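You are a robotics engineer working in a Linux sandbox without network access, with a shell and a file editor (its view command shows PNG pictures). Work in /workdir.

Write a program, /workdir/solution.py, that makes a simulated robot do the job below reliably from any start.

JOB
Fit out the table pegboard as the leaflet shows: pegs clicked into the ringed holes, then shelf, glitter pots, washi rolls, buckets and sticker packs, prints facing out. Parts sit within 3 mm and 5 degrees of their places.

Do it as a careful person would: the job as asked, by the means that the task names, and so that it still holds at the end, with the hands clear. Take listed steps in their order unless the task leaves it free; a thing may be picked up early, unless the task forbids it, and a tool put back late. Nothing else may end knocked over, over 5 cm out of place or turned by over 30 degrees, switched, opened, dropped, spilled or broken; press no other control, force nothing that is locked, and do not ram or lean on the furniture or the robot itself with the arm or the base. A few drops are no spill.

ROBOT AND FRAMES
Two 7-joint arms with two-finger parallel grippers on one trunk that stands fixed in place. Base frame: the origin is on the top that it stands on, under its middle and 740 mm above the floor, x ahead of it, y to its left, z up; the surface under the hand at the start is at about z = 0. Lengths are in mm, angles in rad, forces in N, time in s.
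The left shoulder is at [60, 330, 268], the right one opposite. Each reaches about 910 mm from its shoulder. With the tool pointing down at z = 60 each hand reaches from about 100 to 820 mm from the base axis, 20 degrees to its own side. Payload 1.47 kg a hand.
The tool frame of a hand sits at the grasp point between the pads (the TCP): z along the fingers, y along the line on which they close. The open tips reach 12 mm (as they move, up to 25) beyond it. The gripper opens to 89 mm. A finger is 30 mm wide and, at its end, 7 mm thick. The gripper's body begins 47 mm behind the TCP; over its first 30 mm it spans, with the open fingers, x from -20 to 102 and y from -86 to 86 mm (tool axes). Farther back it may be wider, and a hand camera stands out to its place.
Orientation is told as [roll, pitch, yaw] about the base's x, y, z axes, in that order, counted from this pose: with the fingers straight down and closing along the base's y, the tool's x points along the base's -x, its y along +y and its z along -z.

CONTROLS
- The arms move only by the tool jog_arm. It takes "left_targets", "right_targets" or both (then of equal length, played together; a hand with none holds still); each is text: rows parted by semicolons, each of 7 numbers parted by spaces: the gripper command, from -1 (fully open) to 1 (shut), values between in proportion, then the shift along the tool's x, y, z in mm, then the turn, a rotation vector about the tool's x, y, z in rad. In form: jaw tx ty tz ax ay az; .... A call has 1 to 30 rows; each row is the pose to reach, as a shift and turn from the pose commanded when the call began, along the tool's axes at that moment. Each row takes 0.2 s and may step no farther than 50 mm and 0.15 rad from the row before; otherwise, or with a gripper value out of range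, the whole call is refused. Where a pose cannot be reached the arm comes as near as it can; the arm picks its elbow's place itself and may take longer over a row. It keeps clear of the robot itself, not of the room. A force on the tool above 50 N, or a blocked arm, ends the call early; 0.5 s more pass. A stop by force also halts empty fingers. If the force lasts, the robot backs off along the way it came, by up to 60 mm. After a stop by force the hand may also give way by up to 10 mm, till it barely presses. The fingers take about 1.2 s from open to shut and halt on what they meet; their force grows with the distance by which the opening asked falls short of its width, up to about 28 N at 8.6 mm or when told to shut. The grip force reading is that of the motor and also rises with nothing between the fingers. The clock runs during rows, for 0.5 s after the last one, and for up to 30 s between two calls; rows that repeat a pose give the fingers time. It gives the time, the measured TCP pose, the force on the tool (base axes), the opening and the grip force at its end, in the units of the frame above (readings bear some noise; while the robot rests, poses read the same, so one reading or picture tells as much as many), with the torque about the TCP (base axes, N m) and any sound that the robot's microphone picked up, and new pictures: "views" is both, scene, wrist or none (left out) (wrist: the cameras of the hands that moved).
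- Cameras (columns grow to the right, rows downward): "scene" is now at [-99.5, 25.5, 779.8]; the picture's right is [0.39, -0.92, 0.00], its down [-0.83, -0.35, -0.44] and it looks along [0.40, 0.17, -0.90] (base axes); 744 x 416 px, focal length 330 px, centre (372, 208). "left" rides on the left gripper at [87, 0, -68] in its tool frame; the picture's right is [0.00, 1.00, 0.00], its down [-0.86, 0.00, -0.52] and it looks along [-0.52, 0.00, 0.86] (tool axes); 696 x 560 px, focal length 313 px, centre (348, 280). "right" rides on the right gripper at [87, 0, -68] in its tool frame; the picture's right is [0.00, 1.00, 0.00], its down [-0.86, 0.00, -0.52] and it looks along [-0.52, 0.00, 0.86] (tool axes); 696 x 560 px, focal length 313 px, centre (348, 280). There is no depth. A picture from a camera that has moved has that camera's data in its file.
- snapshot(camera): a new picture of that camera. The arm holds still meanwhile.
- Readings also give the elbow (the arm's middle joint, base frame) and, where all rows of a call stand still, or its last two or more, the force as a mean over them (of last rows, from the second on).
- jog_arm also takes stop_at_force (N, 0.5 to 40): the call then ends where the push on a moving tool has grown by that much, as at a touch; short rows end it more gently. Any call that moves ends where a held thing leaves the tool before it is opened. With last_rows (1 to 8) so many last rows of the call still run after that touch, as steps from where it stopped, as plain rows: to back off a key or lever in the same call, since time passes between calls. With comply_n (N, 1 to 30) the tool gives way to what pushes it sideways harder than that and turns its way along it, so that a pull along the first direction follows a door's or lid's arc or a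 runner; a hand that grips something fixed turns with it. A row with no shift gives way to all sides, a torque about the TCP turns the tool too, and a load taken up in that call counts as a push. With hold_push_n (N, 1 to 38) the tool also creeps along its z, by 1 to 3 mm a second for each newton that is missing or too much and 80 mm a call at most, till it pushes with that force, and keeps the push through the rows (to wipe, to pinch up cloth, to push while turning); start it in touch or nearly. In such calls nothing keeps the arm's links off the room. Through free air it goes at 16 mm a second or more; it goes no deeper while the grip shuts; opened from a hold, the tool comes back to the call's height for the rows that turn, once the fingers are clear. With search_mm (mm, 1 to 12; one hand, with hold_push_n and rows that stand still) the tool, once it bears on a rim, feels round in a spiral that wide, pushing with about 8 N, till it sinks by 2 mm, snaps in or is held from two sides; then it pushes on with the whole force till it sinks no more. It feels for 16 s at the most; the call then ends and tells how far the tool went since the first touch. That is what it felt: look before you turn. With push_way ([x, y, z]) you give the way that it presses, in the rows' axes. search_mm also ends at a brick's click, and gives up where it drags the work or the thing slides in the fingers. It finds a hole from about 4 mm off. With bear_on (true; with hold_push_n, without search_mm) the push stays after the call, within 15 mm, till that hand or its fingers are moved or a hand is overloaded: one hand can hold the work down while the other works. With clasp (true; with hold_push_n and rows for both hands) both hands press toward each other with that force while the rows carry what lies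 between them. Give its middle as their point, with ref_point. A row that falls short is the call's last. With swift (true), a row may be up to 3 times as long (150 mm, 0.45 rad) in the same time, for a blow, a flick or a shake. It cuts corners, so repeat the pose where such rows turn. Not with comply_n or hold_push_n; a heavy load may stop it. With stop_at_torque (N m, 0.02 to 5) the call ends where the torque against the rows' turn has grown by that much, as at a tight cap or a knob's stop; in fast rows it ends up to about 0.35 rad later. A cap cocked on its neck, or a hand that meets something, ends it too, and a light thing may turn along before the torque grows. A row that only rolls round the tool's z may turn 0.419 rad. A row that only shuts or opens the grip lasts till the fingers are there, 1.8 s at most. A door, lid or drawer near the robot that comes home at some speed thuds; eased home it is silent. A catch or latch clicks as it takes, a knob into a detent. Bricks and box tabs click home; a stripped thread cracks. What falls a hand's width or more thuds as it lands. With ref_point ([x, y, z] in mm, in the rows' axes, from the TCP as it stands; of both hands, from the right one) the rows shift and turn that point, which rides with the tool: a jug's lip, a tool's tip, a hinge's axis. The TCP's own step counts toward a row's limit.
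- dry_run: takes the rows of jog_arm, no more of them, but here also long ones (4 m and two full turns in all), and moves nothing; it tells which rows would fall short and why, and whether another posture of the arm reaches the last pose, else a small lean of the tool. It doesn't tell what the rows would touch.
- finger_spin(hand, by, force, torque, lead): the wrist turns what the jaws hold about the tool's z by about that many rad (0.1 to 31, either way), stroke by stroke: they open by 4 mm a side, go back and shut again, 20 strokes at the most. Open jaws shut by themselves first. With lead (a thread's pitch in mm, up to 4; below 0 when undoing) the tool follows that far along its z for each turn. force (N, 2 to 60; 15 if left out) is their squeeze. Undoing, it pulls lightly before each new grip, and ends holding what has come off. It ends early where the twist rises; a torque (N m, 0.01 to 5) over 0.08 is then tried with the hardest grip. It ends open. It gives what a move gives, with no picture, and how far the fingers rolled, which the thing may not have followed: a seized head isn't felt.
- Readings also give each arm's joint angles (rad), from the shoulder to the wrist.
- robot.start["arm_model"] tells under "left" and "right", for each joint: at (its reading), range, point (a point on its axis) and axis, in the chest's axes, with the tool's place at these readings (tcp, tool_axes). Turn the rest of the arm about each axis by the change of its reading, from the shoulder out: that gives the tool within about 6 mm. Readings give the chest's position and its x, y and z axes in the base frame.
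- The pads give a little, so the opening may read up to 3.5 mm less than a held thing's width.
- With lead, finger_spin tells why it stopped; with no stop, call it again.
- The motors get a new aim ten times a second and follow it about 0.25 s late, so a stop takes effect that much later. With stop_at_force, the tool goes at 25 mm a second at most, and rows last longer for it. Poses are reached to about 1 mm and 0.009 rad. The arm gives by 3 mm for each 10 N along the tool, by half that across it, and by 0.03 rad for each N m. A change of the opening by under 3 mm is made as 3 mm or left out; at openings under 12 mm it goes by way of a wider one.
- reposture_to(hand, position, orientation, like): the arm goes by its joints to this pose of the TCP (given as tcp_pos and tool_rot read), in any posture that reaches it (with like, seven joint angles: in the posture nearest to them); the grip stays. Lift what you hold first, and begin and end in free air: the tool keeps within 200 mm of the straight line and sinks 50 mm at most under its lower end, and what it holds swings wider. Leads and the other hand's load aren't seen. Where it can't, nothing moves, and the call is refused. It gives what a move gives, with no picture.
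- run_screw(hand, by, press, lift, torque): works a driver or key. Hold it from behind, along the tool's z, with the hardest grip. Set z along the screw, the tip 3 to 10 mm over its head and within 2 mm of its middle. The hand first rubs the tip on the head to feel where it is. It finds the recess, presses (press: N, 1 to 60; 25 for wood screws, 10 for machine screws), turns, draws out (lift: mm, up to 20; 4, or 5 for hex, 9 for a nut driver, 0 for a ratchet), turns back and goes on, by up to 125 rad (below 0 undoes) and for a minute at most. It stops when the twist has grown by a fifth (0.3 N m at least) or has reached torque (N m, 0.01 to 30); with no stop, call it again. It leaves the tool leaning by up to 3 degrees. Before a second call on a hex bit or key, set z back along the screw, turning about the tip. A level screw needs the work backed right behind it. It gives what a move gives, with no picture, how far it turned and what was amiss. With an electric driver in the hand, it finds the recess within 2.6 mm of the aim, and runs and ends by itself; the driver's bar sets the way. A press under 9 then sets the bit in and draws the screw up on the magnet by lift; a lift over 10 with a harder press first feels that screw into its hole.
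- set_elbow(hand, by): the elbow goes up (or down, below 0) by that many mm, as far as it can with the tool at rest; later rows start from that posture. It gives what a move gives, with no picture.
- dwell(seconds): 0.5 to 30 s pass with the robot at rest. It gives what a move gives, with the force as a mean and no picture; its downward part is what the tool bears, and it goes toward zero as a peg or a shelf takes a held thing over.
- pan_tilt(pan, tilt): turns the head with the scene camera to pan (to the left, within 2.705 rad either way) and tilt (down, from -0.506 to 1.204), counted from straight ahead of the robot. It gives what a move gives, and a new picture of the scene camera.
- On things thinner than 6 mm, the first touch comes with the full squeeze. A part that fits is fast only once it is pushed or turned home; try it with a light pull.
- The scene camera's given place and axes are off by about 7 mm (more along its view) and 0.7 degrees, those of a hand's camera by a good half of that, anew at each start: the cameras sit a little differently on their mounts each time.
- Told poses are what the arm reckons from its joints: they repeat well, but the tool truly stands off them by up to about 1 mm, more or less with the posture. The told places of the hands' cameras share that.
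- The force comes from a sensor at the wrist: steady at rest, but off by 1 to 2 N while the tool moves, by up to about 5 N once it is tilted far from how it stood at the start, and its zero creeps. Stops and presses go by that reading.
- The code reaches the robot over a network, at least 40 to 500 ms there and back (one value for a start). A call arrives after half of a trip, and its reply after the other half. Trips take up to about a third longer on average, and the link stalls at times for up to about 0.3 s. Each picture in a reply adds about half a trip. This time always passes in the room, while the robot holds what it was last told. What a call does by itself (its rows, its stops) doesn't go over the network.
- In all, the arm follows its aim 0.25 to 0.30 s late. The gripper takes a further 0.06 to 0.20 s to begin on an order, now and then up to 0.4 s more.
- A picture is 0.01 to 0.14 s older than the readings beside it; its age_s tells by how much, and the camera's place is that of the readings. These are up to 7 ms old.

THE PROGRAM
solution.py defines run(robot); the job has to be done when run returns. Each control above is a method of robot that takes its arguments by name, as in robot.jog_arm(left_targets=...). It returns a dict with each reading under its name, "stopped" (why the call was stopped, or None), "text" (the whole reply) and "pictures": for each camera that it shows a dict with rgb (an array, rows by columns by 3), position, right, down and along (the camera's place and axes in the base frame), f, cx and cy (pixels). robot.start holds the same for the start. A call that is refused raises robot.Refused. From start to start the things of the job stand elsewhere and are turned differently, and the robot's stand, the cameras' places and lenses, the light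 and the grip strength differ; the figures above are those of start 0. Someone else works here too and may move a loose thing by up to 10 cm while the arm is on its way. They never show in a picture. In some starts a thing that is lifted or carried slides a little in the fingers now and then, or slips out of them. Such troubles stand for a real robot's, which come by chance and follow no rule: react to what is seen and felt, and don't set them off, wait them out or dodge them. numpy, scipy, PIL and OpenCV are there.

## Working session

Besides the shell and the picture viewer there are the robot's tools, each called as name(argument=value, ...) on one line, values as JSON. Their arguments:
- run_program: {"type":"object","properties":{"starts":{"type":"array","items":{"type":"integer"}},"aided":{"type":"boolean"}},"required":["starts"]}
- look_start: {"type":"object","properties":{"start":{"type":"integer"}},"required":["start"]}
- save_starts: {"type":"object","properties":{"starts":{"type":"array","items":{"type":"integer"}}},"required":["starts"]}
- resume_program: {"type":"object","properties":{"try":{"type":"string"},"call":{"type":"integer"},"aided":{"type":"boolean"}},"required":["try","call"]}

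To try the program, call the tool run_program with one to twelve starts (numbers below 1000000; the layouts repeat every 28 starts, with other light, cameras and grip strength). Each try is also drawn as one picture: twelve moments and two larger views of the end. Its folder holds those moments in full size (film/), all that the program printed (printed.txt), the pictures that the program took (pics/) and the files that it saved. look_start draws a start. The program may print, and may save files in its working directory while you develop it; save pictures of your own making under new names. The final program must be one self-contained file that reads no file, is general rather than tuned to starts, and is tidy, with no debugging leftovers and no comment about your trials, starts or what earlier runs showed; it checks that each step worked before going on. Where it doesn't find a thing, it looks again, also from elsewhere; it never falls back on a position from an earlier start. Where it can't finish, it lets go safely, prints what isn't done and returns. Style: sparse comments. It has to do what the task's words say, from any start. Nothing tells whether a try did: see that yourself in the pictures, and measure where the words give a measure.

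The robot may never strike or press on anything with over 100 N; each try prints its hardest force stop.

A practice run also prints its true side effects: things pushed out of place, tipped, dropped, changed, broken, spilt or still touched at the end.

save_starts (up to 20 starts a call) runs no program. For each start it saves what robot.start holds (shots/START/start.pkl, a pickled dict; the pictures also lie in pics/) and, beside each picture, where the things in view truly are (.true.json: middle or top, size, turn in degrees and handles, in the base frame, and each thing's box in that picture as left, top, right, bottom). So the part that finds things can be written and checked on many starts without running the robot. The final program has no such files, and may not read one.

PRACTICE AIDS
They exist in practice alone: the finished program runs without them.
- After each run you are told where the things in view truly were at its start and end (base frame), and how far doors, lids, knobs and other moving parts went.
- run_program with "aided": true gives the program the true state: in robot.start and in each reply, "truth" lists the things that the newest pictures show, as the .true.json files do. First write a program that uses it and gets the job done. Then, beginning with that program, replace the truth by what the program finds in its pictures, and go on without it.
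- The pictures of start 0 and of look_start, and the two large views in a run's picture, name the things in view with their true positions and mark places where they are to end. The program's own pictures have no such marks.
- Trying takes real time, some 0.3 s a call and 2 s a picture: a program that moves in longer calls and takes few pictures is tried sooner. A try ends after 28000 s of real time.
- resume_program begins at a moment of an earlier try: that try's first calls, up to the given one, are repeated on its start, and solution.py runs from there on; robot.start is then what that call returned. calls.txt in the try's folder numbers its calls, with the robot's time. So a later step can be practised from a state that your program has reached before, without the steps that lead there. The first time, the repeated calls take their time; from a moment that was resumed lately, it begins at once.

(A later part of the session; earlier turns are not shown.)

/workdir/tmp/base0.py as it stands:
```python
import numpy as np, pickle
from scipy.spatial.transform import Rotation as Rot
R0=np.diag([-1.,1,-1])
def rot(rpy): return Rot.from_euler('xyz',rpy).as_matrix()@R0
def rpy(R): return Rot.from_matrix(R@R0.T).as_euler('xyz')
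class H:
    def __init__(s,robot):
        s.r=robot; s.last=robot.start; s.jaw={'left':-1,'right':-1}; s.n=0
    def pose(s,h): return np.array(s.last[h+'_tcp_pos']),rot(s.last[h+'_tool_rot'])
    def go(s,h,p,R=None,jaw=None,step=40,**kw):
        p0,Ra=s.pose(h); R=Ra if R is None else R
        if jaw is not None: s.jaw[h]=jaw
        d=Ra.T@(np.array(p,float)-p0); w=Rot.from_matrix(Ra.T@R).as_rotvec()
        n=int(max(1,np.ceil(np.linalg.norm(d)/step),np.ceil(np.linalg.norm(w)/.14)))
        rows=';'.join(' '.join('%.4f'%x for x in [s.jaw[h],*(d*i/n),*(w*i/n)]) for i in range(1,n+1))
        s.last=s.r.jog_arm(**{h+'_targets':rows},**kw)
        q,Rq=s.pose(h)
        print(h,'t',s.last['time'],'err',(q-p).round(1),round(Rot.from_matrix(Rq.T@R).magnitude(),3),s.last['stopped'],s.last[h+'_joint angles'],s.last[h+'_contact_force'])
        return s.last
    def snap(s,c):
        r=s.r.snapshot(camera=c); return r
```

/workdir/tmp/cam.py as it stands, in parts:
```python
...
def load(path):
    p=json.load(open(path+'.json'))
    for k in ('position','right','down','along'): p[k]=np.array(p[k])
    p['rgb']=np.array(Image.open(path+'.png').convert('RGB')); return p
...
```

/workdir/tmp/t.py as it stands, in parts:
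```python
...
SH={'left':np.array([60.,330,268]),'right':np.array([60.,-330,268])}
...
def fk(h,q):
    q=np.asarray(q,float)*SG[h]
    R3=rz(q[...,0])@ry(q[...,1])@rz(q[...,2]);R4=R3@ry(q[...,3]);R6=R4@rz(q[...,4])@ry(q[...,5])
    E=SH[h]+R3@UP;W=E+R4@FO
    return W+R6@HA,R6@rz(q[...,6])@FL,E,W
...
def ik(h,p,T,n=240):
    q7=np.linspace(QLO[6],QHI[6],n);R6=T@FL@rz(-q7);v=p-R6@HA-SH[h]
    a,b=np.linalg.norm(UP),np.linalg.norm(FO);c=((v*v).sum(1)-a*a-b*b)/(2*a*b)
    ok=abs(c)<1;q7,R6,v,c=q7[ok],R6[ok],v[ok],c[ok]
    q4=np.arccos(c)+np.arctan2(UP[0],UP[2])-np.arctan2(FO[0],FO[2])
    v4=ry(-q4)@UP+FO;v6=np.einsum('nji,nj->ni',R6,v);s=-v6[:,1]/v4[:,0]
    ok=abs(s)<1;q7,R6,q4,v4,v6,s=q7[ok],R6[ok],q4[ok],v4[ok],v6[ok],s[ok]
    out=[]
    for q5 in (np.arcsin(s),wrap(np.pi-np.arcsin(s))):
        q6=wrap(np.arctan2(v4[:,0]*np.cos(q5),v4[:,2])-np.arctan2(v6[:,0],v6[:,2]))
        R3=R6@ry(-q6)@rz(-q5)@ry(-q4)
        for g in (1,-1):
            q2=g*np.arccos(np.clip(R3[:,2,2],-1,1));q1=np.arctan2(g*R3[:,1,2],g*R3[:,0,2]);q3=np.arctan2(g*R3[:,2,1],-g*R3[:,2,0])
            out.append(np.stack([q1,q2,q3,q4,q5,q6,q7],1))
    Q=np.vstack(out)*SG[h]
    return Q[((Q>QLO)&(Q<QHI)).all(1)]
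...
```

```bash
cd /workdir; cat tmp/base0.py tmp/kin0.py > tmp/t.py; cat >> tmp/t.py <<'E'
import re
np.set_printoptions(suppress=True,precision=2,linewidth=170)
def jac(h,q):
    Q=q+np.vstack([np.zeros(7),np.eye(7)*1e-5]);p,R,_,_=fk(h,Q)
    return np.vstack([(p[1:]-p[0]).T/1000,Rot.from_matrix(R[1:]@R[0].T).as_rotvec().T])/1e-5,p[0],R[0]
def follow(h,q,p1,R1,w=np.ones(7),n=40):
    q=q.copy();_,p0,Ra=jac(h,q);rv=Rot.from_matrix(R1@Ra.T).as_rotvec()
    for i in list(range(1,n+1))+[n]*3:
        J,p,R=jac(h,q);e=np.r_[(p0+(p1-p0)*i/n-p)/1000,Rot.from_matrix(Rot.from_rotvec(rv*i/n).as_matrix()@Ra@R.T).as_rotvec()]
        q+=w*(np.linalg.pinv(J*w)@e)
    return q
d=pickle.load(open('shots/0/start.pkl','rb'))
for f in ('runs/005_start0/printed.txt','runs/006_start0/printed.txt'):
  last={h:np.array(d[h+'_joint angles']) for h in SH}
  for l in open(f):
    m=re.match(r'(left|right) t \S+ err \[.*?\] \S+ \S+ (\[.*?\])',l); tag=''
    if not m: m=re.match(r'repost (left|right) .*?-> \[.*?\] (\[.*?\])',l); tag='REPOST'
    if m:
        h=m[1];q=np.array(eval(m[2]));p,R,E,W=fk(h,q)
        if not tag:
            qq=follow(h,last[h],p,R);print(h[0],q,'diff',q-qq,'dE',(E-fk(h,qq)[2]).round(),'dW',round(np.linalg.norm(W-fk(h,qq)[3])))
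        last[h]=q
E
python3 tmp/t.py
```

```text
r [ 0.38 -0.84 -0.36  2.99 -0.75  0.44 -2.48] diff [-0.  0.  0.  0.  0. -0. -0.] dE [-0.  0.  0.] dW 0
r [ 0.36 -0.99 -0.87  2.92 -0.98  0.55 -2.84] diff [ 0.1  -0.07 -0.1  -0.02 -0.15  0.08  0.11] dE [ -5. -27. -19.] dW 8
r [ 0.52 -1.21 -1.24  2.66 -1.16  0.8  -3.06] diff [ 0.1  -0.22 -0.04 -0.03 -0.21  0.19  0.13] dE [-14. -35. -57.] dW 10
r [ 0.87 -1.14 -1.63  2.46 -1.5   0.52 -2.89] diff [ 0.    0.01 -0.    0.    0.   -0.01 -0.  ] dE [1. 1. 2.] dW 0
r [ 0.91 -1.06 -1.53  2.65 -1.76  0.52 -2.43] diff [-0.  0. -0. -0.  0. -0.  0.] dE [0. 0. 1.] dW 0
r [ 1.1  -1.02 -1.4   2.75 -1.9   0.67 -2.01] diff [-0.  0.  0. -0.  0. -0.  0.] dE [0. 1. 1.] dW 0
r [ 1.42 -0.94 -1.32  2.75 -1.9   0.84 -1.66] diff [-0.  0.  0. -0.  0. -0.  0.] dE [-0.  0.  0.] dW 0
r [ 0.95 -1.22 -1.32  2.31 -1.28  0.82 -2.94] diff [-0.    0.01 -0.    0.    0.01 -0.01 -0.  ] dE [-0.  1.  3.] dW 0
r [ 0.96 -1.13 -1.21  2.5  -1.37  0.78 -2.62] diff [ 0.   -0.01  0.   -0.   -0.01  0.01  0.  ] dE [ 0. -2. -3.] dW 0
r [ 1.08 -1.   -1.08  2.59 -1.41  0.78 -2.27] diff [ 0. -0. -0. -0. -0.  0.  0.] dE [ 0. -0. -1.] dW 0
r [ 1.26 -0.81 -0.99  2.57 -1.4   0.78 -1.98] diff [-0.01  0.01  0.    0.    0.   -0.01 -0.  ] dE [-1.  2.  1.] dW 0
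r [ 1.32 -0.94 -0.7   2.35 -0.55  1.59 -2.31] diff [-0.01  0.    0.    0.    0.   -0.   -0.  ] dE [-1.  1.  1.] dW 0
r [ 1.63 -0.54 -0.89  2.53 -0.48  1.02 -2.06] diff [ 0.01 -0.01 -0.01 -0.   -0.01  0.    0.01] dE [ 2. -2. -1.] dW 1
r [ 1.38 -0.69 -0.43  2.85 -0.95  0.89 -1.53] diff [-0.02  0.01  0.02  0.    0.01 -0.01 -0.01] dE [-4.  2.  1.] dW 1
r [ 1.51  0.04 -0.13  2.27 -1.13  1.   -1.02] diff [-0.03 -0.    0.03 -0.   -0.    0.    0.  ] dE [ 0. -0.  0.] dW 0
r [ 1.45 -0.89 -0.55  2.25 -0.42  1.69 -2.12] diff [ 0.03 -0.01 -0.01 -0.   -0.01  0.01  0.02] dE [ 6. -3. -3.] dW 1
l [-0.93 -0.62  0.47  2.62  0.3   1.11  2.48] diff [ 0.  0. -0.  0. -0. -0.  0.] dE [-0.  1.  0.] dW 0
l [-1.05 -0.55  0.43  2.72  0.1   1.08  2.39] diff [ 0.  0. -0.  0. -0. -0.  0.] dE [-0.  1.  0.] dW 0
r [ 0.8  -0.57 -0.1   2.06 -0.05  1.65 -2.44] diff [-0.01  0.    0.01  0.    0.   -0.   -0.01] dE [-1.  1.  0.] dW 0
l [-0.94 -0.79  0.64  1.86  0.47  1.92  2.86] diff [ 0.  0. -0.  0. -0. -0.  0.] dE [-0.  0.  0.] dW 0
r [0.99 0.23 0.16 2.14 2.57 0.87 0.35] diff [-0.03  0.    0.03 -0.   -0.   -0.   -0.01] dE [ 2. -1. -0.] dW 0
r [ 1.09  0.23  0.04  2.15  2.56  0.88 -1.19] diff [-0.03  0.    0.03 -0.   -0.   -0.   -0.01] dE [ 2. -1. -0.] dW 0
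r [ 1.18  0.36  0.    1.95  2.59  0.82 -1.18] diff [ 0.05 -0.   -0.06  0.    0.    0.01  0.02] dE [-5.  2.  0.] dW 1
r [ 0.83 -0.67 -0.29  2.95  1.89  1.03 -0.88] diff [-0.02  0.    0.02  0.    0.    0.01  0.  ] dE [-2.  3.  1.] dW 0
l [-0.91 -0.71  0.24  1.73  0.19  2.1   2.51] diff [ 0.  0. -0.  0. -0. -0.  0.] dE [-0.  1.  0.] dW 0
r [ 0.62  0.72  0.88  2.15 -2.1   2.    2.49] diff [ 1.2   2.24 -0.85 -0.05 -1.54  1.56  0.29] dE [371. -43. 190.] dW 22
r [ 0.05  0.14  0.95  2.66 -2.32  1.37  2.77] diff [-0.02  0.    0.02  0.   -0.    0.   -0.  ] dE [ 1. -1. -0.] dW 0
r [ 0.53  0.79  0.92  1.77 -2.17  1.45  2.15] diff [ 0. -0. -0. -0.  0. -0.  0.] dE [-1.  0.  1.] dW 0
r [ 0.51  0.55  0.94  2.05 -1.87  1.61  1.53] diff [ 0. -0. -0. -0.  0. -0.  0.] dE [-0.  0.  0.] dW 0
r [ 0.03  0.68  1.34  2.29 -2.25  1.53  3.05] diff [-0.16  0.22  0.21  0.02 -0.12  0.18 -0.11] dE [ 55. -17. -33.] dW 8
r [ 0.32  0.81  0.88  2.   -2.28  1.63  2.37] diff [ 0.02 -0.01 -0.02 -0.    0.01 -0.01  0.01] dE [-3.  2.  3.] dW 1
r [-0.59  0.48  2.16  2.61 -1.75  1.81  2.32] diff [-0.8   1.12  1.06 -0.01 -0.45  0.95  0.03] dE [278. -40.  24.] dW 3
r [ 0.32  0.05 -0.84  2.52  2.25  0.63  0.55] diff [-0.03 -0.    0.03 -0.    0.   -0.   -0.  ] dE [-0. -1.  0.] dW 0
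r [ 0.32  0.18 -0.82  2.46  2.3   0.68  0.58] diff [-0. -0.  0. -0.  0. -0. -0.] dE [-0. -0.  0.] dW 0
r [ 0.32  0.05 -0.84  2.52  2.25  0.63  0.55] diff [-0. -0.  0. -0.  0. -0. -0.] dE [-0. -0.  0.] dW 0
r [ 0.42 -0.08 -0.68  2.6   2.7   0.47  0.23] diff [-0.01  0.    0.01  0.   -0.    0.    0.  ] dE [0. 0. 0.] dW 0
r [ 0.43  0.04 -0.67  2.55  2.7   0.55  0.29] diff [-0. -0.  0. -0.  0. -0. -0.] dE [-0. -0.  0.] dW 0
r [ 0.42 -0.09 -0.68  2.61  2.7   0.47  0.22] diff [-0.  0.  0.  0. -0.  0.  0.] dE [0. 0. 0.] dW 0
r [-1.27 -0.49  1.42  2.66  2.88  0.52  0.71] diff [-1.77 -0.37  1.91  0.02 -0.33  0.05  0.82] dE [-12. 156. -34.] dW 60
r [-1.5  -0.47  1.62  2.58  2.91  0.54  0.68] diff [ 0. -0.  0.  0. -0.  0.  0.] dE [-0.  0. -0.] dW 0
r [-1.27 -0.48  1.41  2.66  2.88  0.51  0.7 ] diff [ 0.    0.01 -0.01 -0.    0.01 -0.   -0.01] dE [ 0. -3.  1.] dW 1
r [-0.98 -0.46  1.09  2.54  2.63  0.28  0.88] diff [ 0.01  0.01 -0.01 -0.    0.01 -0.   -0.01] dE [ 0. -2.  1.] dW 1
r [-1.2  -0.62  1.5   2.4   2.78  0.22  1.01] diff [-0.01 -0.07  0.02  0.01 -0.11  0.02  0.17] dE [ -6.  17. -12.] dW 13
r [-1.51 -0.23  1.34  2.35  2.33  0.36  0.89] diff [ 0.01  0.01 -0.01 -0.    0.01 -0.01 -0.02] dE [-1. -4.  1.] dW 1
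r [-1.64  0.12  1.29  2.24  2.08  0.28  0.78] diff [ 0.03 -0.02 -0.03  0.   -0.01  0.01  0.02] dE [1. 5. 1.] dW 1
```

```bash
mkdir -p /workdir/parts /workdir/dev; cd /workdir; cat > parts/10_geom.py <<'E'
"""Fits out the table pegboard: pegs, shelf, glitter pots, washi rolls, buckets and sticker packs."""
import itertools
import warnings

import cv2
import numpy as np
from scipy.optimize import least_squares
from scipy.spatial.transform import Rotation

HANDS = ("left", "right")
OTHER = {"left": "right", "right": "left"}
SIDE = {"left": 1.0, "right": -1.0}
X, Y, Z = np.eye(3)
DEG = np.pi / 180
norm = np.linalg.norm


class Trouble(Exception):
    """A step did not work; it may be tried again."""


# ---------------------------------------------------------------- poses (4 x 4, mm)

def unit(v):
    return np.asarray(v, float) / (norm(v, axis=-1, keepdims=True) + 1e-12)


def heading(angle):
    return np.array([np.cos(angle), np.sin(angle), 0.0])


def shift(v):
    T = np.eye(4)
    T[:3, 3] = v
    return T


def turn(rotvec):
    T = np.eye(4)
    T[:3, :3] = cv2.Rodrigues(np.array(rotvec, float))[0]
    return T


def frame(origin, z, x):
    z = unit(z)
    x = unit(x - z * np.dot(x, z))
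    T = shift(origin)
    T[:3, :3] = np.stack([x, np.cross(z, x), z], 1)
    return T


def inv(T):
    out = np.eye(4)
    out[:3, :3] = T[:3, :3].T
    out[:3, 3] = -T[:3, :3].T @ T[:3, 3]
    return out


def apply(T, points):
    return np.asarray(points, float) @ np.swapaxes(T[..., :3, :3], -1, -2) + (T[..., None, :3, 3] if T.ndim > 2 else T[:3, 3])


def rotvec_of(T):
    return Rotation.from_matrix(T[..., :3, :3]).as_rotvec()


def angle_between(a, b):
    return float(np.arccos(np.clip(np.dot(unit(a), unit(b)), -1, 1)))


def gap(A, B):
    return float(norm(A[:3, 3] - B[:3, 3])), float(norm(rotvec_of(inv(A) @ B)))


def blend(A, B, s):
    T = A @ turn(rotvec_of(inv(A) @ B) * s)
    T[:3, 3] = A[:3, 3] * (1 - s) + B[:3, 3] * s
    return T


def line(poses, step=12.0, twist=0.08):
    out = [poses[0]]
    for A, B in zip(poses, poses[1:]):
        d, a = gap(A, B)
        n = max(1, int(np.ceil(max(d / step, a / twist))))
        out += [blend(A, B, (i + 1) / n) for i in range(n)]
    return np.array(out)


def wrap(angle, period=2 * np.pi):
    return (angle + period / 2) % period - period / 2


E
cat > parts/20_arm.py <<'E'
# ---------------------------------------------------------------- arm model

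SHOULDER = {h: np.array([60.0, 330.0 * SIDE[h], 268.0]) for h in HANDS}
JOINT_SIGN = {"left": np.array([-1.0, 1, -1, 1, -1, 1, -1]), "right": np.ones(7)}
JOINT_LOW = np.array([-3.054, -2.024, -3.054, -0.052, -3.054, -1.658, -3.054])
JOINT_HIGH = np.array([3.054, 2.059, 3.054, 3.159, 3.054, 3.106, 3.054])
UPPER_ARM, FOREARM, WRIST = np.array([[52.5, 0, 293.0], [-77.5, 0, 342.5], [-76.0, 0, 246.8]])
FLANGE = np.diag([-1.0, -1.0, 1.0])
FULL_OPEN = 89.0
FINGERTIP = 25.0

UPPER_BALLS = np.array([[0, 0, 90, 62], [0, 0, 170, 60], [20, 0, 235, 66], [52.5, 0, 293, 82]], float)
FORE_BALLS = np.array([[-55, 0, 65, 64], [-77.5, 0, 135, 54], [-77.5, 0, 190, 54], [-77.5, 0, 245, 62],
                       [-77.5, 0, 295, 68], [-77.5, 0, 342.5, 70]], float)
WRIST_BALLS = np.array([[-38, 0, 0, 52], [-76, 0, 0, 52], [-76, 0, 45, 52], [-76, 0, 80, 48]], float)


def about(axis, angle):
    angle = np.asarray(angle, float)
    i, j = (axis + 1) % 3, (axis + 2) % 3
    R = np.zeros(angle.shape + (3, 3))
    R[..., axis, axis] = 1
    R[..., i, i] = R[..., j, j] = np.cos(angle)
    R[..., j, i] = np.sin(angle)
    R[..., i, j] = -np.sin(angle)
    return R


def links(hand, q):
    """Frames of the upper arm, forearm, wrist and tool."""
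    q = np.asarray(q, float) * JOINT_SIGN[hand]
    F = np.zeros((4,) + q.shape[:-1] + (4, 4))
    F[..., 3, 3] = 1
    R, P = F[..., :3, :3], F[..., :3, 3]
    R[0] = about(2, q[..., 0]) @ about(1, q[..., 1]) @ about(2, q[..., 2])
    R[1] = R[0] @ about(1, q[..., 3])
    R[2] = R[1] @ about(2, q[..., 4]) @ about(1, q[..., 5])
    R[3] = R[2] @ about(2, q[..., 6]) @ FLANGE
    P[0] = SHOULDER[hand]
    for i, link in enumerate((UPPER_ARM, FOREARM, WRIST)):
        P[i + 1] = P[i] + R[i] @ link
    return F


def jacobian(hand, Q):
    F = links(hand, Q)
    R, P = F[..., :3, :3], F[..., :3, 3]
    second = about(2, Q[:, 0] * JOINT_SIGN[hand][0])[:, :, 1]
    axes = np.stack([second * 0 + Z, second, R[0, :, :, 2], R[0, :, :, 1], R[1, :, :, 2], R[2, :, :, 1], R[2, :, :, 2]], 1)
    axes = axes * JOINT_SIGN[hand][:, None]
    lever = P[3][:, None] - np.swapaxes(P[[0, 0, 0, 1, 2, 2, 3]], 0, 1)
    return np.swapaxes(np.concatenate([np.cross(axes, lever) / 1000, axes], 2), 1, 2), F[3]


def joint_room(Q):
    return np.minimum(Q - JOINT_LOW, JOINT_HIGH - Q).min(-1)


def postures(hand, T, count=60):
    """Joint angles that reach T, sampled over the last joint."""
    q7 = np.linspace(JOINT_LOW[6], JOINT_HIGH[6], count)
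    R6 = T[:3, :3] @ FLANGE @ about(2, -q7)
    reach = T[:3, 3] - R6 @ WRIST - SHOULDER[hand]
    a, b = norm(UPPER_ARM), norm(FOREARM)
    bend = ((reach ** 2).sum(1) - a * a - b * b) / (2 * a * b)
    q4 = np.arccos(np.clip(bend, -1, 1)) + np.arcsin(UPPER_ARM[0] / a) - np.arcsin(FOREARM[0] / b)
    in4 = about(1, -q4) @ UPPER_ARM + FOREARM
    in6 = np.einsum("nji,nj->ni", R6, reach)
    sine = -in6[:, 1] / in4[:, 0]
    ok = (abs(bend) < 0.96) & (abs(sine) < 1)
    q7, R6, q4, in4, in6, sine = (v[ok] for v in (q7, R6, q4, in4, in6, sine))
    found = []
    for q5 in (np.arcsin(sine), wrap(np.pi - np.arcsin(sine))):
        q6 = wrap(np.arctan2(in4[:, 0] * np.cos(q5), in4[:, 2]) - np.arctan2(in6[:, 0], in6[:, 2]))
        R = R6 @ about(1, -q6) @ about(2, -q5) @ about(1, -q4)
        for s in (1, -1):
            found.append(np.stack([np.arctan2(s * R[:, 1, 2], s * R[:, 0, 2]), s * np.arccos(np.clip(R[:, 2, 2], -1, 1)),
                                   np.arctan2(s * R[:, 2, 1], -s * R[:, 2, 0]), q4, q5, q6, q7], 1))
    Q = np.vstack(found) * JOINT_SIGN[hand]
    return Q[joint_room(Q) > 0.1]


def follow(hand, Q, path):
    """Postures along a tool path when the joints move least, and which of the given ones get through."""
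    Q, out, ok = np.array(Q, float), [], np.ones(len(Q), bool)
    for goal in path:
        for _ in range(2):
            J, T = jacobian(hand, Q)
            error = np.hstack([(goal[:3, 3] - T[:, :3, 3]) / 1000, rotvec_of(goal[:3, :3] @ np.swapaxes(T[:, :3, :3], 1, 2))])
            Jt = np.swapaxes(J, 1, 2)
            step = (Jt @ np.linalg.solve(J @ Jt + 1e-6 * np.eye(6), error[..., None]))[..., 0]
            Q = Q + np.clip(step, -0.5, 0.5)
            ok &= abs(step).max(1) < 0.45
        ok &= (joint_room(Q) > 0.07) & (norm(error[:, :3], axis=1) < 0.004) & (Q[:, 3] > 0.6)
        out.append(Q)
    return np.stack(out, 1), ok


def hand_balls(opening):
    """The gripper as balls (x, y, z, radius) in the tool frame."""
    tip = np.interp(opening, [40, 58, 75, 89], [FINGERTIP, 22, 17.5, 12])
    half = opening / 2
    knuckle = np.array([np.interp(opening, [0, 22, 58, 89], v) for v in ([43, 53, 67, 78], [-45, -50, -57, -67])])
    pivot = np.array([half + 9, tip - 45])
    balls = []
    for s in (1, -1):
        balls += [(x, s * (half + 3.5), tip - d, 3.5) for x in (-12, -6, 0, 6, 12) for d in (3, 9)]
        balls += [(x, s * (half + 6.5), tip - d, 6.5) for x in (-9, 0, 9) for d in (17, 26, 35)]
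        for f in (0, 0.35, 0.7, 1):
            y, z = pivot + (knuckle - pivot) * f
            balls += [(x, s * y, z, 9) for x in (-6, 6)]
        balls += [(x, s * y, -56, 10) for x in (-12, 7, 25) for y in (14, 42)]
        balls += [(6, s * 24, -78, 31), (2, s * 17, -110, 38), (0, s * 13, -140, 39)]
        balls += [(-50, s * 7, z, 14) for z in (-89, -108)]
    balls += [(92, 0, -78, 21), (70, 0, -92, 9), (55, 0, -102, 9)]
    return np.array(balls, float)


def placed(T, balls):
    centres = apply(T, balls[:, :3])
    return np.concatenate([centres, np.broadcast_to(balls[:, 3:], centres.shape[:-1] + (1,))], -1)


def arm_balls(F):
    return [placed(T, balls) for T, balls in zip(F, (UPPER_BALLS, FORE_BALLS, WRIST_BALLS))]


def ball_gap(a, b):
    return (norm(a[..., :, None, :3] - b[..., None, :, :3], axis=-1) - a[..., :, None, 3] - b[..., None, :, 3]).min((-1, -2))


def box(T, size):
    return T, np.array(size, float) / 2, False


def drum(T, diameter, height):
    return T, np.array([diameter, diameter, height], float) / 2, True


def clearance(balls, solids):
    """Least distance from a set of balls (or each of several sets) to boxes and drums."""
    least = np.full(balls.shape[:-2], 200.0)
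    low, high = (balls[..., :3] - balls[..., 3:]).reshape(-1, 3).min(0), (balls[..., :3] + balls[..., 3:]).reshape(-1, 3).max(0)
    for T, half, is_round in solids:
        extent = abs(T[:3, :3]) @ half + 60
        if (T[:3, 3] - extent > high).any() or (T[:3, 3] + extent < low).any():
            continue
        local = (balls[..., :3] - T[:3, 3]) @ T[:3, :3]
        a, b, c = local[..., 0], local[..., 1], abs(local[..., 2]) - half[2]
        if is_round:
            a = b = np.sqrt(a * a + b * b) - half[0]
            outside = np.maximum(a, 0) ** 2 + np.maximum(c, 0) ** 2
        else:
            a, b = abs(a) - half[0], abs(b) - half[1]
            outside = np.maximum(a, 0) ** 2 + np.maximum(b, 0) ** 2 + np.maximum(c, 0) ** 2
        distance = np.sqrt(outside) + np.minimum(np.maximum(np.maximum(a, b), c), 0)
        least = np.minimum(least, (distance - balls[..., 3]).min(-1))
    return least


E
cat > build.sh <<'E'
#!/bin/bash
# build.sh [dev file]: parts -> solution.py
cd /workdir; cat parts/*.py > solution.py
if [ -n "$1" ]; then cat dev/common.py "$@" >> solution.py; fi
python3 -m py_compile solution.py
E
chmod +x build.sh; cat parts/*.py > tmp/t.py; cat >> tmp/t.py <<'E'
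import time
np.set_printoptions(suppress=True,precision=2,linewidth=150)
q=np.array([-0.915,-0.71,0.248,1.73,0.188,2.098,2.513]);T=links('left',q)[3];print(T)
Q=postures('left',T);print(len(Q),abs(links('left',Q)[3]-T).max())
t=time.time();P,ok=follow('left',Q,line([T,shift([80,60,-300])@T],30));print(time.time()-t,ok.mean(),links('left',P[ok,-1])[3][0], len(hand_balls(30)))
E
python3 tmp/t.py; P=runs/005_start0/pics; python3 - <<'E'
import pickle,json
from PIL import Image
import numpy as np
ims=[pickle.load(open(f'/workdir/shots/{s}/start.pkl','rb'))['pictures']['left']['rgb'] for s in (22,14)]
Image.fromarray(np.hstack(ims)).save('/workdir/tmp/a.png')
E
```

```text
[[ -1.    -0.     0.   255.5 ]
 [ -0.     1.    -0.   386.18]
 [ -0.    -0.    -1.   514.93]
 [  0.     0.     0.     1.  ]]
81 3.979039320256561e-13
0.01565384864807129 0.5185185185185185 [[ -1.    -0.     0.   335.51]
 [ -0.     1.    -0.   446.18]
 [ -0.    -0.    -1.   214.92]
 [  0.     0.     0.     1.  ]] 79
```

View /workdir/tmp/a.png

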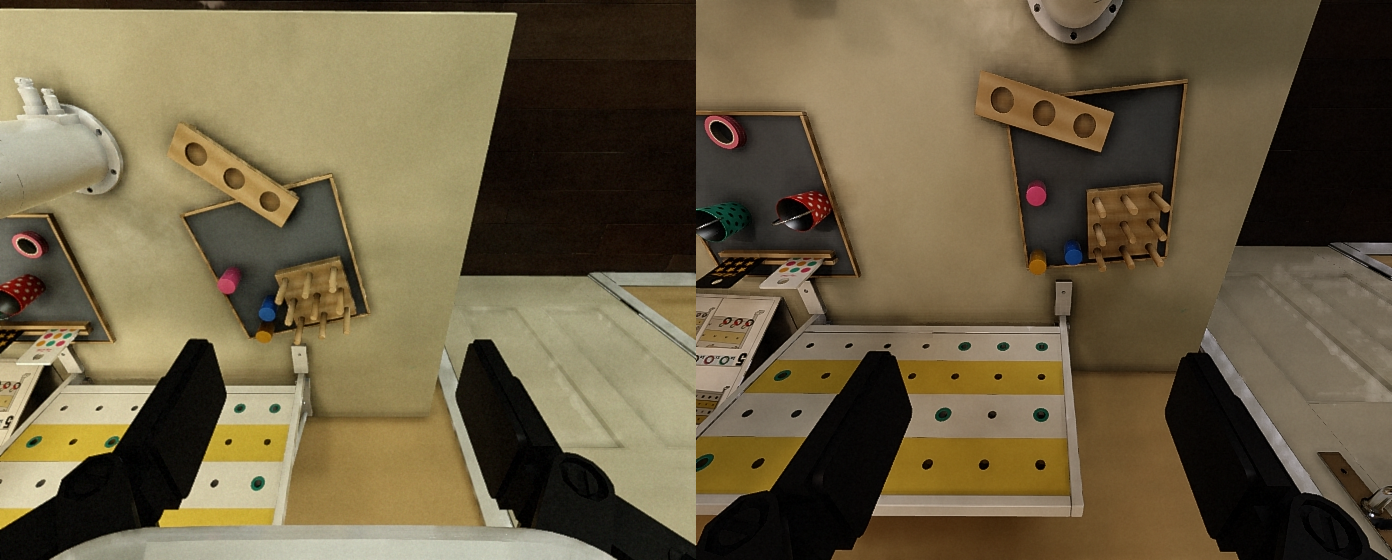

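```bash
cd /workdir; cat > parts/30_rig.py <<'E'
# ---------------------------------------------------------------- moving

LEVEL_TOOL = np.diag([-1.0, 1.0, -1.0])
COLUMN = {h: drum(shift(SHOULDER[h] * (1, 1, 0) + 165 * Z), 128, 330) for h in HANDS}
TRUNK = [drum(shift(150 * Z), 96, 300), box(shift((-85, 0, 530)), (230, 90, 660))]
CLUTTER = box(shift(-50 * Z), (4000, 4000, 200))
PARK = {h: np.array([1.25 * SIDE[h], -0.55, 0, 1.85, 0, 1.8, 0]) * JOINT_SIGN[h] for h in HANDS}
JOINT_COST = np.array([1.0, 1.2, 0.9, 0.8, 0.6, 0.7, 0.35])
NO_LOAD = np.zeros((0, 4))


class Rig:
    """The robot together with a model of the room; plans and makes moves that keep clear."""

    def __init__(self, robot):
        self.robot = robot
        self.now = robot.start
        self.solids = {"table": [box(shift(-100 * Z), (4000, 4000, 200))]}
        self.asked = dict.fromkeys(HANDS, FULL_OPEN)
        self.load = dict.fromkeys(HANDS, NO_LOAD)
        self.random = np.random.default_rng(0)

    def call(self, control, **arguments):
        try:
            self.now = getattr(self.robot, control)(**arguments)
        except self.robot.Refused as refusal:
            raise Trouble(f"{control} was refused: {refusal}") from None
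        return self.now

    def tool(self, hand):
        T = shift(self.now[hand + "_tcp_pos"])
        T[:3, :3] = Rotation.from_euler("xyz", self.now[hand + "_tool_rot"]).as_matrix() @ LEVEL_TOOL
        return T

    def joints(self, hand):
        return np.array(self.now[hand + "_joint angles"])

    def opening(self, hand):
        return self.now[hand + "_opening"]

    def force(self, hand):
        return np.array(self.now[hand + "_contact_force"])

    def room(self, ignore=()):
        return [solid for name, group in self.solids.items() if name not in ignore for solid in group]

    def tool_balls(self, hand):
        return np.vstack([hand_balls(self.opening(hand)), self.load[hand]])

    def body(self, hand, q=None, balls=None):
        F = links(hand, self.joints(hand) if q is None else q)
        return np.vstack(arm_balls(F) + [placed(F[3], self.tool_balls(hand) if balls is None else balls)])

    def hand_room(self, path, balls, ignore=()):
        return float(clearance(placed(np.asarray(path), balls), self.room(ignore) + TRUNK + list(COLUMN.values())).min())

    def arm_room(self, hand, Q, balls, other=None):
        """Clearance of the links from the room, and of the whole arm from the rest of the robot."""
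        F = links(hand, Q)
        upper, fore, wrist = arm_balls(F)
        tool = placed(F[3], balls)
        lower = np.concatenate([fore[..., 2:, :], wrist], -2)
        whole = np.concatenate([upper[..., 1:, :], fore, wrist], -2)
        least = np.minimum(clearance(whole, self.room() + TRUNK + [COLUMN[OTHER[hand]]]), clearance(fore, [CLUTTER]))
        least = np.minimum(least, clearance(lower, [COLUMN[hand]]) + 12)
        least = np.minimum(least, ball_gap(np.concatenate([wrist, tool[..., ::2, :]], -2), upper) + 5)
        least = np.minimum(least, ball_gap(tool[..., ::2, :], fore[..., :4, :]) + 10)
        other = self.body(OTHER[hand]) if other is None else other
        mine = np.concatenate([whole, tool], -2)
        flat = mine.reshape(-1, 4)
        near = ((other[:, :3] > flat[:, :3].min(0) - 220) & (other[:, :3] < flat[:, :3].max(0) + 220)).all(1)
        if near.any():
            least = np.minimum(least, ball_gap(mine, other[near]) - 5)
        return least

    def posture(self, hand, path, balls, near=None, other=None):
        """(cost, first posture, last posture) of the best way for the arm to take the tool along a path."""
        path = line(path, 30, 0.12)
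        Q = postures(hand, path[-1])
        if not len(Q):
            return None
        near = self.joints(hand) if near is None else near
        F = links(hand, Q)
        nimble = np.linalg.svd(jacobian(hand, Q)[0], compute_uv=False)[:, -1]
        cost = (0.35 * abs(Q - near) @ JOINT_COST + 6 * np.maximum(0.45 - joint_room(Q), 0) + 40 * np.maximum(0.09 - nimble, 0)
                + np.maximum(500 - F[1][:, 2, 3], 0) / 120 + 0.4 * np.maximum(abs(Q[:, 0]) - 1.6, 0))
        order = np.argsort(cost)[:48]
        room = self.arm_room(hand, Q[order], balls, other)
        order, room = order[room > 3], room[room > 3]
        if not len(order):
            return None
        cost = cost[order] + np.maximum(30 - room, 0) / 20
        best = np.argsort(cost)[:10]
        tracks, ok = follow(hand, Q[order[best]], path[::-1])
        for track, c in zip(tracks[ok], cost[best][ok]):
            if self.arm_room(hand, track, balls, other).min() > 3:
                return c + 4 * max(0.3 - joint_room(track).min(), 0), track[-1], track[0]
        return None

    def can_follow(self, hand, path, balls=None):
        track, ok = follow(hand, self.joints(hand)[None], line([self.tool(hand)] + list(path), 20))
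        return bool(ok[0]) and self.arm_room(hand, track[0], self.tool_balls(hand) if balls is None else balls).min() > 0

    def route(self, hand, goal, upright=None):
        """A clear path through joint space; upright is a direction in the tool that may not lean much on the way."""
        start, balls, other = self.joints(hand), self.tool_balls(hand), self.body(OTHER[hand])
        solids = self.room() + TRUNK + list(COLUMN.values())
        carrying = len(self.load[hand]) > 0

        def room(Q):
            T = links(hand, Q)[3]
            least = np.minimum(clearance(placed(T, balls), solids), self.arm_room(hand, Q, balls, other) + 10)
            if carrying:
                least[T[:, 0, 3] < min(ends[:, 0, 3].min() - 20, 120)] = -50
            if upright is not None:
                least[T[:, 2, :3] @ upright < 0.75] = -50
            return least

        ends = links(hand, np.array([start, goal]))[3]
        at_ends = np.minimum(room(np.array([start, goal])), 22) - 2

        def free(a, b):
            Q = np.linspace(a, b, int(abs(a - b) @ JOINT_COST / 0.045) + 2)
            need = np.minimum(20, np.minimum(at_ends[0] + 25 * abs(Q - start) @ JOINT_COST, at_ends[1] + 25 * abs(Q - goal) @ JOINT_COST))
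            return all((room(Q[k::4]) >= need[k::4]).all() for k in (2, 0, 1, 3) if k < len(Q))

        if free(start, goal):
            return [goal]
        trees = [[[start]], [[goal]]]
        for attempt in range(500):
            grown, rest = trees[attempt % 2], trees[1 - attempt % 2]
            lifted = follow(hand, grown[0][0][None], [shift(self.random.normal((-15, 0, 35), 22) * 1.0) @ ends[attempt % 2]] * 2)[0][0, -1]
            aim = start + (goal - start) * self.random.random() + self.random.normal(0, 0.25 + attempt / 300, 7) / np.sqrt(JOINT_COST)
            aim = grown[0][0] + (lifted - grown[0][0]) * self.random.uniform(1, 5) if attempt % 6 < 2 else aim
            aim = np.clip(aim, JOINT_LOW + 0.12, JOINT_HIGH - 0.12)
            branch = min(grown, key=lambda b: abs(b[-1] - aim) @ JOINT_COST)
            aim = branch[-1] + (aim - branch[-1]) * min(1, 1.6 / (abs(aim - branch[-1]) @ JOINT_COST + 1e-9))
            if room(aim[None])[0] < 20 or not free(branch[-1], aim):
                continue
            grown.append(branch + [aim])
            for back in sorted(rest, key=lambda b: abs(b[-1] - aim) @ JOINT_COST)[:3]:
                if free(aim, back[-1]):
                    way = (grown[-1] + back[::-1])[::1 if grown is trees[0] else -1]
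                    short, i = [], 0
                    while i < len(way) - 1:
                        i = next(j for j in range(len(way) - 1, i, -1) if j == i + 1 or free(way[i], way[j]))
                        short.append(way[i])
                    return short
        raise Trouble("no clear way for the arm")

    def hop(self, hand, goal):
        """One straight move in joint space, in pieces over which the tool stays near a straight line."""
        start = self.joints(hand)
        if abs(goal - start).max() < 0.01:
            return
        track = links(hand, np.linspace(start, goal, 13))[3]
        points = track[:, :3, 3]
        if norm(points - np.linspace(points[0], points[-1], 13), axis=1).max() > 130 or points[:, 2].min() < points[[0, -1], 2].min() - 30:
            self.hop(hand, (start + goal) / 2)
            return self.hop(hand, goal)
        with warnings.catch_warnings():
            warnings.simplefilter("ignore")
            orientation = Rotation.from_matrix(track[-1, :3, :3] @ LEVEL_TOOL).as_euler("xyz")
        self.call("reposture_to", hand=hand, position=points[-1].tolist(), orientation=orientation.tolist(), like=goal.tolist())
        if self.now["stopped"] or gap(self.tool(hand), track[-1])[0] > 10:
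            raise Trouble(f"the {hand} arm did not get through: {self.now['stopped']}")

    def travel(self, hand, goal, upright=None):
        for _ in range(3):
            for q in self.route(hand, goal, upright):
                self.hop(hand, q)
                if abs(self.joints(hand) - q) @ JOINT_COST > 0.6:
                    break
            else:
                return
        raise Trouble(f"the {hand} arm keeps taking another posture")

    def park(self, hand):
        if abs(self.joints(hand) - PARK[hand]).max() > 0.2:
            self.travel(hand, PARK[hand])

    def jog(self, hand, path=(), opening=None, step=25.0, rest=0, **options):
        """Take the tool along straight lines through the poses of path, then rest for some rows."""
        if opening is not None:
            self.asked[hand] = float(np.clip(opening, 0, FULL_OPEN))
        jaw = 1 - 2 * self.asked[hand] / FULL_OPEN
        base = self.tool(hand)
        poses = list(line([base] + list(path), step, 0.1)[1:])
        poses += (poses[-1:] or [base]) * max(rest, 0 if poses else 1)
        while poses:
            part, poses = [inv(base) @ T for T in poses[:30]], poses[30:]
            rows = ";".join(" ".join(f"{v:.4f}" for v in (jaw, *T[:3, 3], *rotvec_of(T))) for T in part)
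            self.call("jog_arm", **{hand + "_targets": rows}, **options)
            if self.now["stopped"]:
                break
            base = base @ part[-1]
        return self.now["stopped"]

    def settle(self, hand, goal, within=0.35):
        for _ in range(3):
            distance, angle = gap(self.tool(hand), goal)
            if distance < within and angle < 0.005:
                break
            self.jog(hand, [goal], step=12, rest=1)


E
cat > dev/common.py <<'E'

# ================= dev helpers
import time as _time, pickle as _pickle
np.set_printoptions(suppress=True, precision=2, linewidth=170)
def truth(rig, name, near=None):
    ts = [t for t in rig.truths if name in t['name']]
    return ts if near is None else min(ts, key=lambda t: norm(np.array(t['centre']) - near))
_call = Rig.call
def _logged(self, control, **a):
    try:
        r = _call(self, control, **a)
    except Trouble as e:
        print('   !!', e); raise
    if 'truth' in r and r['truth']:
        self.truths = r['truth']['things'] if isinstance(r['truth'], dict) else r['truth']
    self.calls = getattr(self, 'calls', 0) + 1
    h = a.get('hand') or ('left' if 'left_targets' in a else 'right' if 'right_targets' in a else None)
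    if h and VERBOSE:
        extra = {k: v for k, v in r.items() if k not in self.robot.start and k not in ('truth', 'pictures') and 'allow a turn' not in k}
        dq = np.round(abs(self.joints(h) - a['like']).max(), 2) if 'like' in a else ''
        print(f"   #{self.calls} {r['time']:.0f}s {control[:4]} {h[0]} {r[h+'_tcp_pos']} F{r[h+'_contact_force']} w{r[h+'_opening']} g{r[h+'_grasp_force']} {dq} {r['stopped'] or ''} {extra or ''}")
    return r
Rig.call = _logged
VERBOSE = True
E
cat > dev/e1.py <<'E'
def snap(rig,c): return rig.call('snapshot',camera=c)
def goto(rig,h,path,upright=None):
    s=rig.posture(h,path,rig.tool_balls(h)); print('goto',path[0][:3,3],s, rig.hand_room(path[:1],rig.tool_balls(h)))
    rig.travel(h,s[1],upright)
def camera_at(eye,target,up=Z):
    C=frame(eye,np.array(target,float)-eye,-np.array(up,float))   # x = picture down
    M=frame((87,0,-68),(-.52,0,.86),(-.86,0,-.52))
    return C@inv(M)
def run(robot):
    rig=Rig(robot)
    rig.solids['board']=[box(shift((576+150,129,177)),(304,524,356)),box(shift((900,0,500)),(320,3000,1000)),box(shift((640,-400,130)),(260,480,260))]
    rig.solids['trays']=[box(shift((405,450,45)),(130,130,92)),box(shift((400,-130,50)),(160,230,104)),box(shift((370,340,25)),(110,110,52)),box(shift((266,529,15)),(70,200,30))]
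    for h in HANDS: rig.park(h)
    rig.call('pan_tilt',pan=0.,tilt=1.1)
    def look(h,eye,t,up=Z):
        try: goto(rig,h,[camera_at(eye,t,up)]); snap(rig,h)
        except Exception as e: print('fail',eye,e)
    look('left',(420,300,420),(0,0,250))
    look('left',(330,180,330),(40,0,60))
    look('left',(120,560,75),(266,540,15),-Z)
    look('left',(266,740,60),(266,600,15),-Z)
    look('left',(266,529,200),(266,529,15),X)
    look('left',(420,640,150),(410,450,40))
    look('left',(350,200,110),(390,300,30))
    rig.park('left')
    look('right',(370,110,120),(370,-44,60))
    look('right',(240,-44,90),(370,-44,60),-Z)
    look('right',(360,-44,230),(370,-44,60),X)
    look('right',(445,70,150),(445,-85,70))
    look('right',(340,-100,200),(445,-85,70))
    look('right',(248,-98,150),(248,-98,14),X)
    look('right',(140,120,100),(140,-7,14))
    # tracking behaviour
    goto(rig,'right',[frame((400,100,250),(1,0,-.6),Z)])
    T=rig.tool('right')
    for d in ((30,0,0),(0,0,0),(0,0,0),(1,0,0),(0,0,0),(-1,0,0),(0,.5,0),(0,.5,0),(0,-1,0),(0,0,20),(0,0,0),(0,0,-.5),(0,0,-.5)):
        rig.jog('right',[shift(d)@rig.tool('right')]); print(d,rig.tool('right')[:3,3]-T[:3,3])
E
./build.sh dev/e1.py
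```

```text
(no output)
```

run_program(starts=[0], aided=true)

```text
start 0: the program crashed; ended at 16 s after 7 calls; force stops 0; side effects: none; picture: runs/007_start0/film.png
truly, at the start (base frame, mm): pot shelf middle [266.0, 529.0, 15.0], turned -96.0 degrees; gold glitter pot middle [403.0, 341.0, 28.0], turned -8.0 degrees; pink glitter pot middle [329.0, 371.0, 28.0], turned 72.0 degrees; blue glitter pot middle [390.0, 299.0, 28.0], turned -10.0 degrees; black dotted washi roll middle [64.0, -211.0, 8.0], turned 40.0 degrees; pink dotted washi roll middle [248.0, -98.0, 14.0], turned 157.0 degrees; teal dotted washi roll middle [140.0, -7.0, 8.0], turned 154.0 degrees; teal mini bucket middle [349.0, -174.0, 54.0], turned 39.0 degrees; red mini bucket middle [370.0, -44.0, 54.0], turned 90.0 degrees; star sticker pack middle [445.0, -195.0, 53.0], turned -90.0 degrees; dot sticker pack middle [445.0, -85.0, 53.0], turned -90.0 degrees; beech peg middle [377.0, 497.0, 49.0], turned 82.0 degrees; beech peg middle [371.0, 452.0, 49.0], turned 82.0 degrees; beech peg middle [365.0, 408.0, 49.0], turned 82.0 degrees; beech peg middle [421.0, 491.0, 49.0], turned 82.0 degrees; beech peg middle [416.0, 446.0, 49.0], turned 82.0 degrees
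truly, at the end (base frame, mm): pot shelf middle [266.0, 529.0, 15.0], turned -96.0 degrees; gold glitter pot middle [403.0, 341.0, 28.0], turned -8.0 degrees; pink glitter pot middle [329.0, 371.0, 28.0], turned 72.0 degrees; blue glitter pot middle [390.0, 299.0, 28.0], turned -10.0 degrees; black dotted washi roll middle [64.0, -211.0, 8.0], turned 40.0 degrees; pink dotted washi roll middle [248.0, -98.0, 14.0], turned 157.0 degrees; teal dotted washi roll middle [140.0, -7.0, 8.0], turned 154.0 degrees; teal mini bucket middle [349.0, -174.0, 54.0], turned 39.0 degrees; red mini bucket middle [370.0, -44.0, 54.0], turned 90.0 degrees; star sticker pack middle [445.0, -195.0, 53.0], turned -90.0 degrees; dot sticker pack middle [445.0, -85.0, 53.0], turned -90.0 degrees; beech peg middle [371.0, 452.0, 49.0], turned 82.0 degrees; beech peg middle [365.0, 408.0, 49.0], turned 82.0 degrees; beech peg middle [421.0, 491.0, 49.0], turned 82.0 degrees; beech peg middle [416.0, 446.0, 49.0], turned 82.0 degrees; beech peg middle [410.0, 402.0, 49.0], turned 82.0 degrees
   #1 4s repo l [150.4, 602.7, 467.7] F[0.3, 0.0, -0.4] w88.9 g0.1 0.05  
   #2 7s repo r [434.9, -378.1, 438.9] F[0.0, 0.1, -0.3] w88.9 g0.1 0.03  
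   #3 10s repo r [151.3, -602.0, 467.7] F[-0.2, 0.1, -0.1] w88.9 g0.1 0.04  
goto [350.23 250.16 350.42] None 200.0
fail (420, 300, 420) 'NoneType' object is not subscriptable
goto [281.93 150.16 235.18] (np.float64(1.3795783764427523), array([-0.72,  0.35,  0.84,  2.2 ,  0.61,  1.89, -2.54]), array([-0.72,  0.35,  0.84,  2.2 ,  0.61,  1.89, -2.54])) 200.0
   #5 14s repo l [347.6, 420.9, 279.8] F[0.6, 0.0, -0.5] w88.9 g0.0 0.09  
   #6 16s repo l [281.5, 149.9, 235.5] F[0.4, 0.4, -0.3] w88.9 g0.1 0.02  
fail (120, 560, 75) 'left_opening'
fail (266, 740, 60) 'left_opening'
fail (266, 529, 200) 'left_opening'
fail (420, 640, 150) 'left_opening'
fail (350, 200, 110) 'left_opening'
Traceback (most recent call last):
  File "solution.py", line 508, in run
    rig.park('left')
    ~~~~~~~~^^^^^^^^
  File "solution.py", line 432, in park
    if abs(self.joints(hand) - PARK[hand]).max() > 0.2:
           ~~~~~~~~~~~^^^^^^
  File "solution.py", line 289, in joints
    return np.array(self.now[hand + "_joint angles"])
                    ~~~~~~~~^^^^^^^^^^^^^^^^^^^^^^^^
KeyError: 'left_joint angles'
```

```bash
cd /workdir; python3 - <<'E'
import re
s=open('parts/30_rig.py').read()
s=s.replace('''            self.now = getattr(self.robot, control)(**arguments)
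        except self.robot.Refused as refusal:
            raise Trouble(f"{control} was refused: {refusal}") from None
        return self.now
''','''            reply = getattr(self.robot, control)(**arguments)
        except self.robot.Refused as refusal:
            raise Trouble(f"{control} was refused: {refusal}") from None
        self.now = {**self.now, **reply}
        return reply
''')
open('parts/30_rig.py','w').write(s)
E
sed -i "s/look('left',(420,300,420),(0,0,250))/look('left',(380,300,520),(0,0,330),-Z)/" dev/e1.py; ./build.sh dev/e1.py
```

```text
(no output)
```

run_program(starts=[0], aided=true)

```text
start 0: the program ran to its end; ended at 66 s after 47 calls; force stops 0; side effects: none; picture: runs/008_start0/film.png
truly, at the start (base frame, mm): pot shelf middle [266.0, 529.0, 15.0], turned -96.0 degrees; gold glitter pot middle [403.0, 341.0, 28.0], turned -8.0 degrees; pink glitter pot middle [329.0, 371.0, 28.0], turned 72.0 degrees; blue glitter pot middle [390.0, 299.0, 28.0], turned -10.0 degrees; black dotted washi roll middle [64.0, -211.0, 8.0], turned 40.0 degrees; pink dotted washi roll middle [248.0, -98.0, 14.0], turned 157.0 degrees; teal dotted washi roll middle [140.0, -7.0, 8.0], turned 154.0 degrees; teal mini bucket middle [349.0, -174.0, 54.0], turned 39.0 degrees; red mini bucket middle [370.0, -44.0, 54.0], turned 90.0 degrees; star sticker pack middle [445.0, -195.0, 53.0], turned -90.0 degrees; dot sticker pack middle [445.0, -85.0, 53.0], turned -90.0 degrees; beech peg middle [377.0, 497.0, 49.0], turned 82.0 degrees; beech peg middle [371.0, 452.0, 49.0], turned 82.0 degrees; beech peg middle [365.0, 408.0, 49.0], turned 82.0 degrees; beech peg middle [421.0, 491.0, 49.0], turned 82.0 degrees;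 beech peg middle [416.0, 446.0, 49.0], turned 82.0 degrees
truly, at the end (base frame, mm): pot shelf middle [266.0, 529.0, 15.0], turned -96.0 degrees; gold glitter pot middle [403.0, 341.0, 28.0], turned -8.0 degrees; pink glitter pot middle [329.0, 371.0, 28.0], turned 72.0 degrees; blue glitter pot middle [390.0, 299.0, 28.0], turned -10.0 degrees; black dotted washi roll middle [64.0, -211.0, 8.0], turned 40.0 degrees; pink dotted washi roll middle [248.0, -98.0, 14.0], turned 157.0 degrees; teal dotted washi roll middle [140.0, -7.0, 8.0], turned 154.0 degrees; teal mini bucket middle [349.0, -174.0, 54.0], turned 39.0 degrees; red mini bucket middle [370.0, -44.0, 54.0], turned 90.0 degrees; star sticker pack middle [445.0, -195.0, 53.0], turned -90.0 degrees; dot sticker pack middle [445.0, -85.0, 53.0], turned -90.0 degrees; beech peg middle [377.0, 497.0, 49.0], turned 82.0 degrees; beech peg middle [371.0, 452.0, 49.0], turned 82.0 degrees; beech peg middle [365.0, 408.0, 49.0], turned 82.0 degrees; beech peg middle [421.0, 491.0, 49.0], turned 82.0 degrees; beech peg middle [416.0, 446.0, 49.0], turned 82.0 degrees
, -0.3] w88.9 g0.1 0.01  
   !! reposture_to was refused: it found no way there; nothing moved
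fail (340, -100, 200) reposture_to was refused: it found no way there; nothing moved
goto [208.74 -98.    46.79] (np.float64(3.631385218406886), array([-0.84,  0.53,  2.03,  2.95, -1.46,  0.98,  2.43]), array([-0.84,  0.53,  2.03,  2.95, -1.46,  0.98,  2.43])) 29.350504670189622
   !! reposture_to was refused: it found no way there; nothing moved
fail (248, -98, 150) reposture_to was refused: it found no way there; nothing moved
goto [140.    56.56   9.62] None -49.740048532705515
fail (140, 120, 100) 'NoneType' object is not subscriptable
goto [400. 100. 250.] (np.float64(0.7625385537285608), array([-1.  , -0.12,  2.15,  2.17, -1.24,  0.88,  2.02]), array([-1.  , -0.12,  2.15,  2.17, -1.24,  0.88,  2.02])) 200.0
   #30 54s repo r [400.0, 100.1, 250.2] F[-3.0, 0.9, 0.3] w88.9 g0.1 0.0  
   #31 55s jog_ r [430.0, 99.9, 250.0] F[-3.0, 0.9, 0.2] w88.9 g0.0   
(30, 0, 0) [30.  -0.2 -0.2]
   #32 56s jog_ r [429.7, 99.8, 249.9] F[-3.0, 0.7, 0.2] w88.9 g0.0   {'left_mean force': [0.16, 0.02, 0.08], 'right_mean force': [-3.01, 0.8, 0.13]}
(0, 0, 0) [29.7 -0.3 -0.3]
   #33 57s jog_ r [429.7, 99.8, 249.9] F[-3.1, 0.6, 0.2] w88.9 g0.1   {'left_mean force': [0.16, 0.04, 0.1], 'right_mean force': [-3.03, 0.75, 0.15]}
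(0, 0, 0) [29.7 -0.3 -0.3]
   #34 58s jog_ r [431.0, 99.6, 249.9] F[-3.2, 0.6, 0.1] w88.9 g0.0   
(1, 0, 0) [31.  -0.5 -0.3]
   #35 59s jog_ r [430.9, 99.7, 250.0] F[-3.1, 0.6, 0.1] w88.9 g0.1   {'left_mean force': [0.2, 0.06, 0.08], 'right_mean force': [-3.07, 0.68, 0.13]}
(0, 0, 0) [30.9 -0.4 -0.2]
   #36 60s jog_ r [429.9, 99.9, 249.6] F[-3.1, 0.8, 0.1] w88.9 g0.1   
(-1, 0, 0) [29.9 -0.2 -0.6]
   #37 60s jog_ r [429.9, 100.7, 249.6] F[-3.1, 0.7, 0.3] w88.9 g0.1   
(0, 0.5, 0) [29.9  0.6 -0.6]
   #38 62s jog_ r [429.9, 100.7, 249.8] F[-3.0, 0.6, 0.2] w88.9 g0.0   
(0, 0.5, 0) [29.9  0.6 -0.4]
   #39 62s jog_ r [430.1, 99.8, 250.1] F[-3.2, 0.6, 0.2] w88.9 g0.1   
(0, -1, 0) [30.1 -0.3 -0.1]
   #40 63s jog_ r [429.4, 99.9, 270.1] F[-3.4, 0.7, 0.5] w88.9 g0.0   
(0, 0, 20) [29.4 -0.2 19.9]
   #41 64s jog_ r [429.6, 99.7, 270.0] F[-3.2, 0.6, 0.2] w88.9 g0.0   {'left_mean force': [0.16, 0.11, 0.07], 'right_mean force': [-3.18, 0.66, 0.19]}
(0, 0, 0) [29.6 -0.4 19.8]
   #42 65s jog_ r [429.6, 99.7, 270.0] F[-3.1, 0.6, 0.2] w88.9 g0.2   
(0, 0, -0.5) [29.6 -0.4 19.8]
   #43 66s jog_ r [429.6, 99.8, 268.9] F[-3.1, 0.6, 0.3] w88.9 g0.1   
(0, 0, -0.5) [29.6 -0.3 18.7]
```

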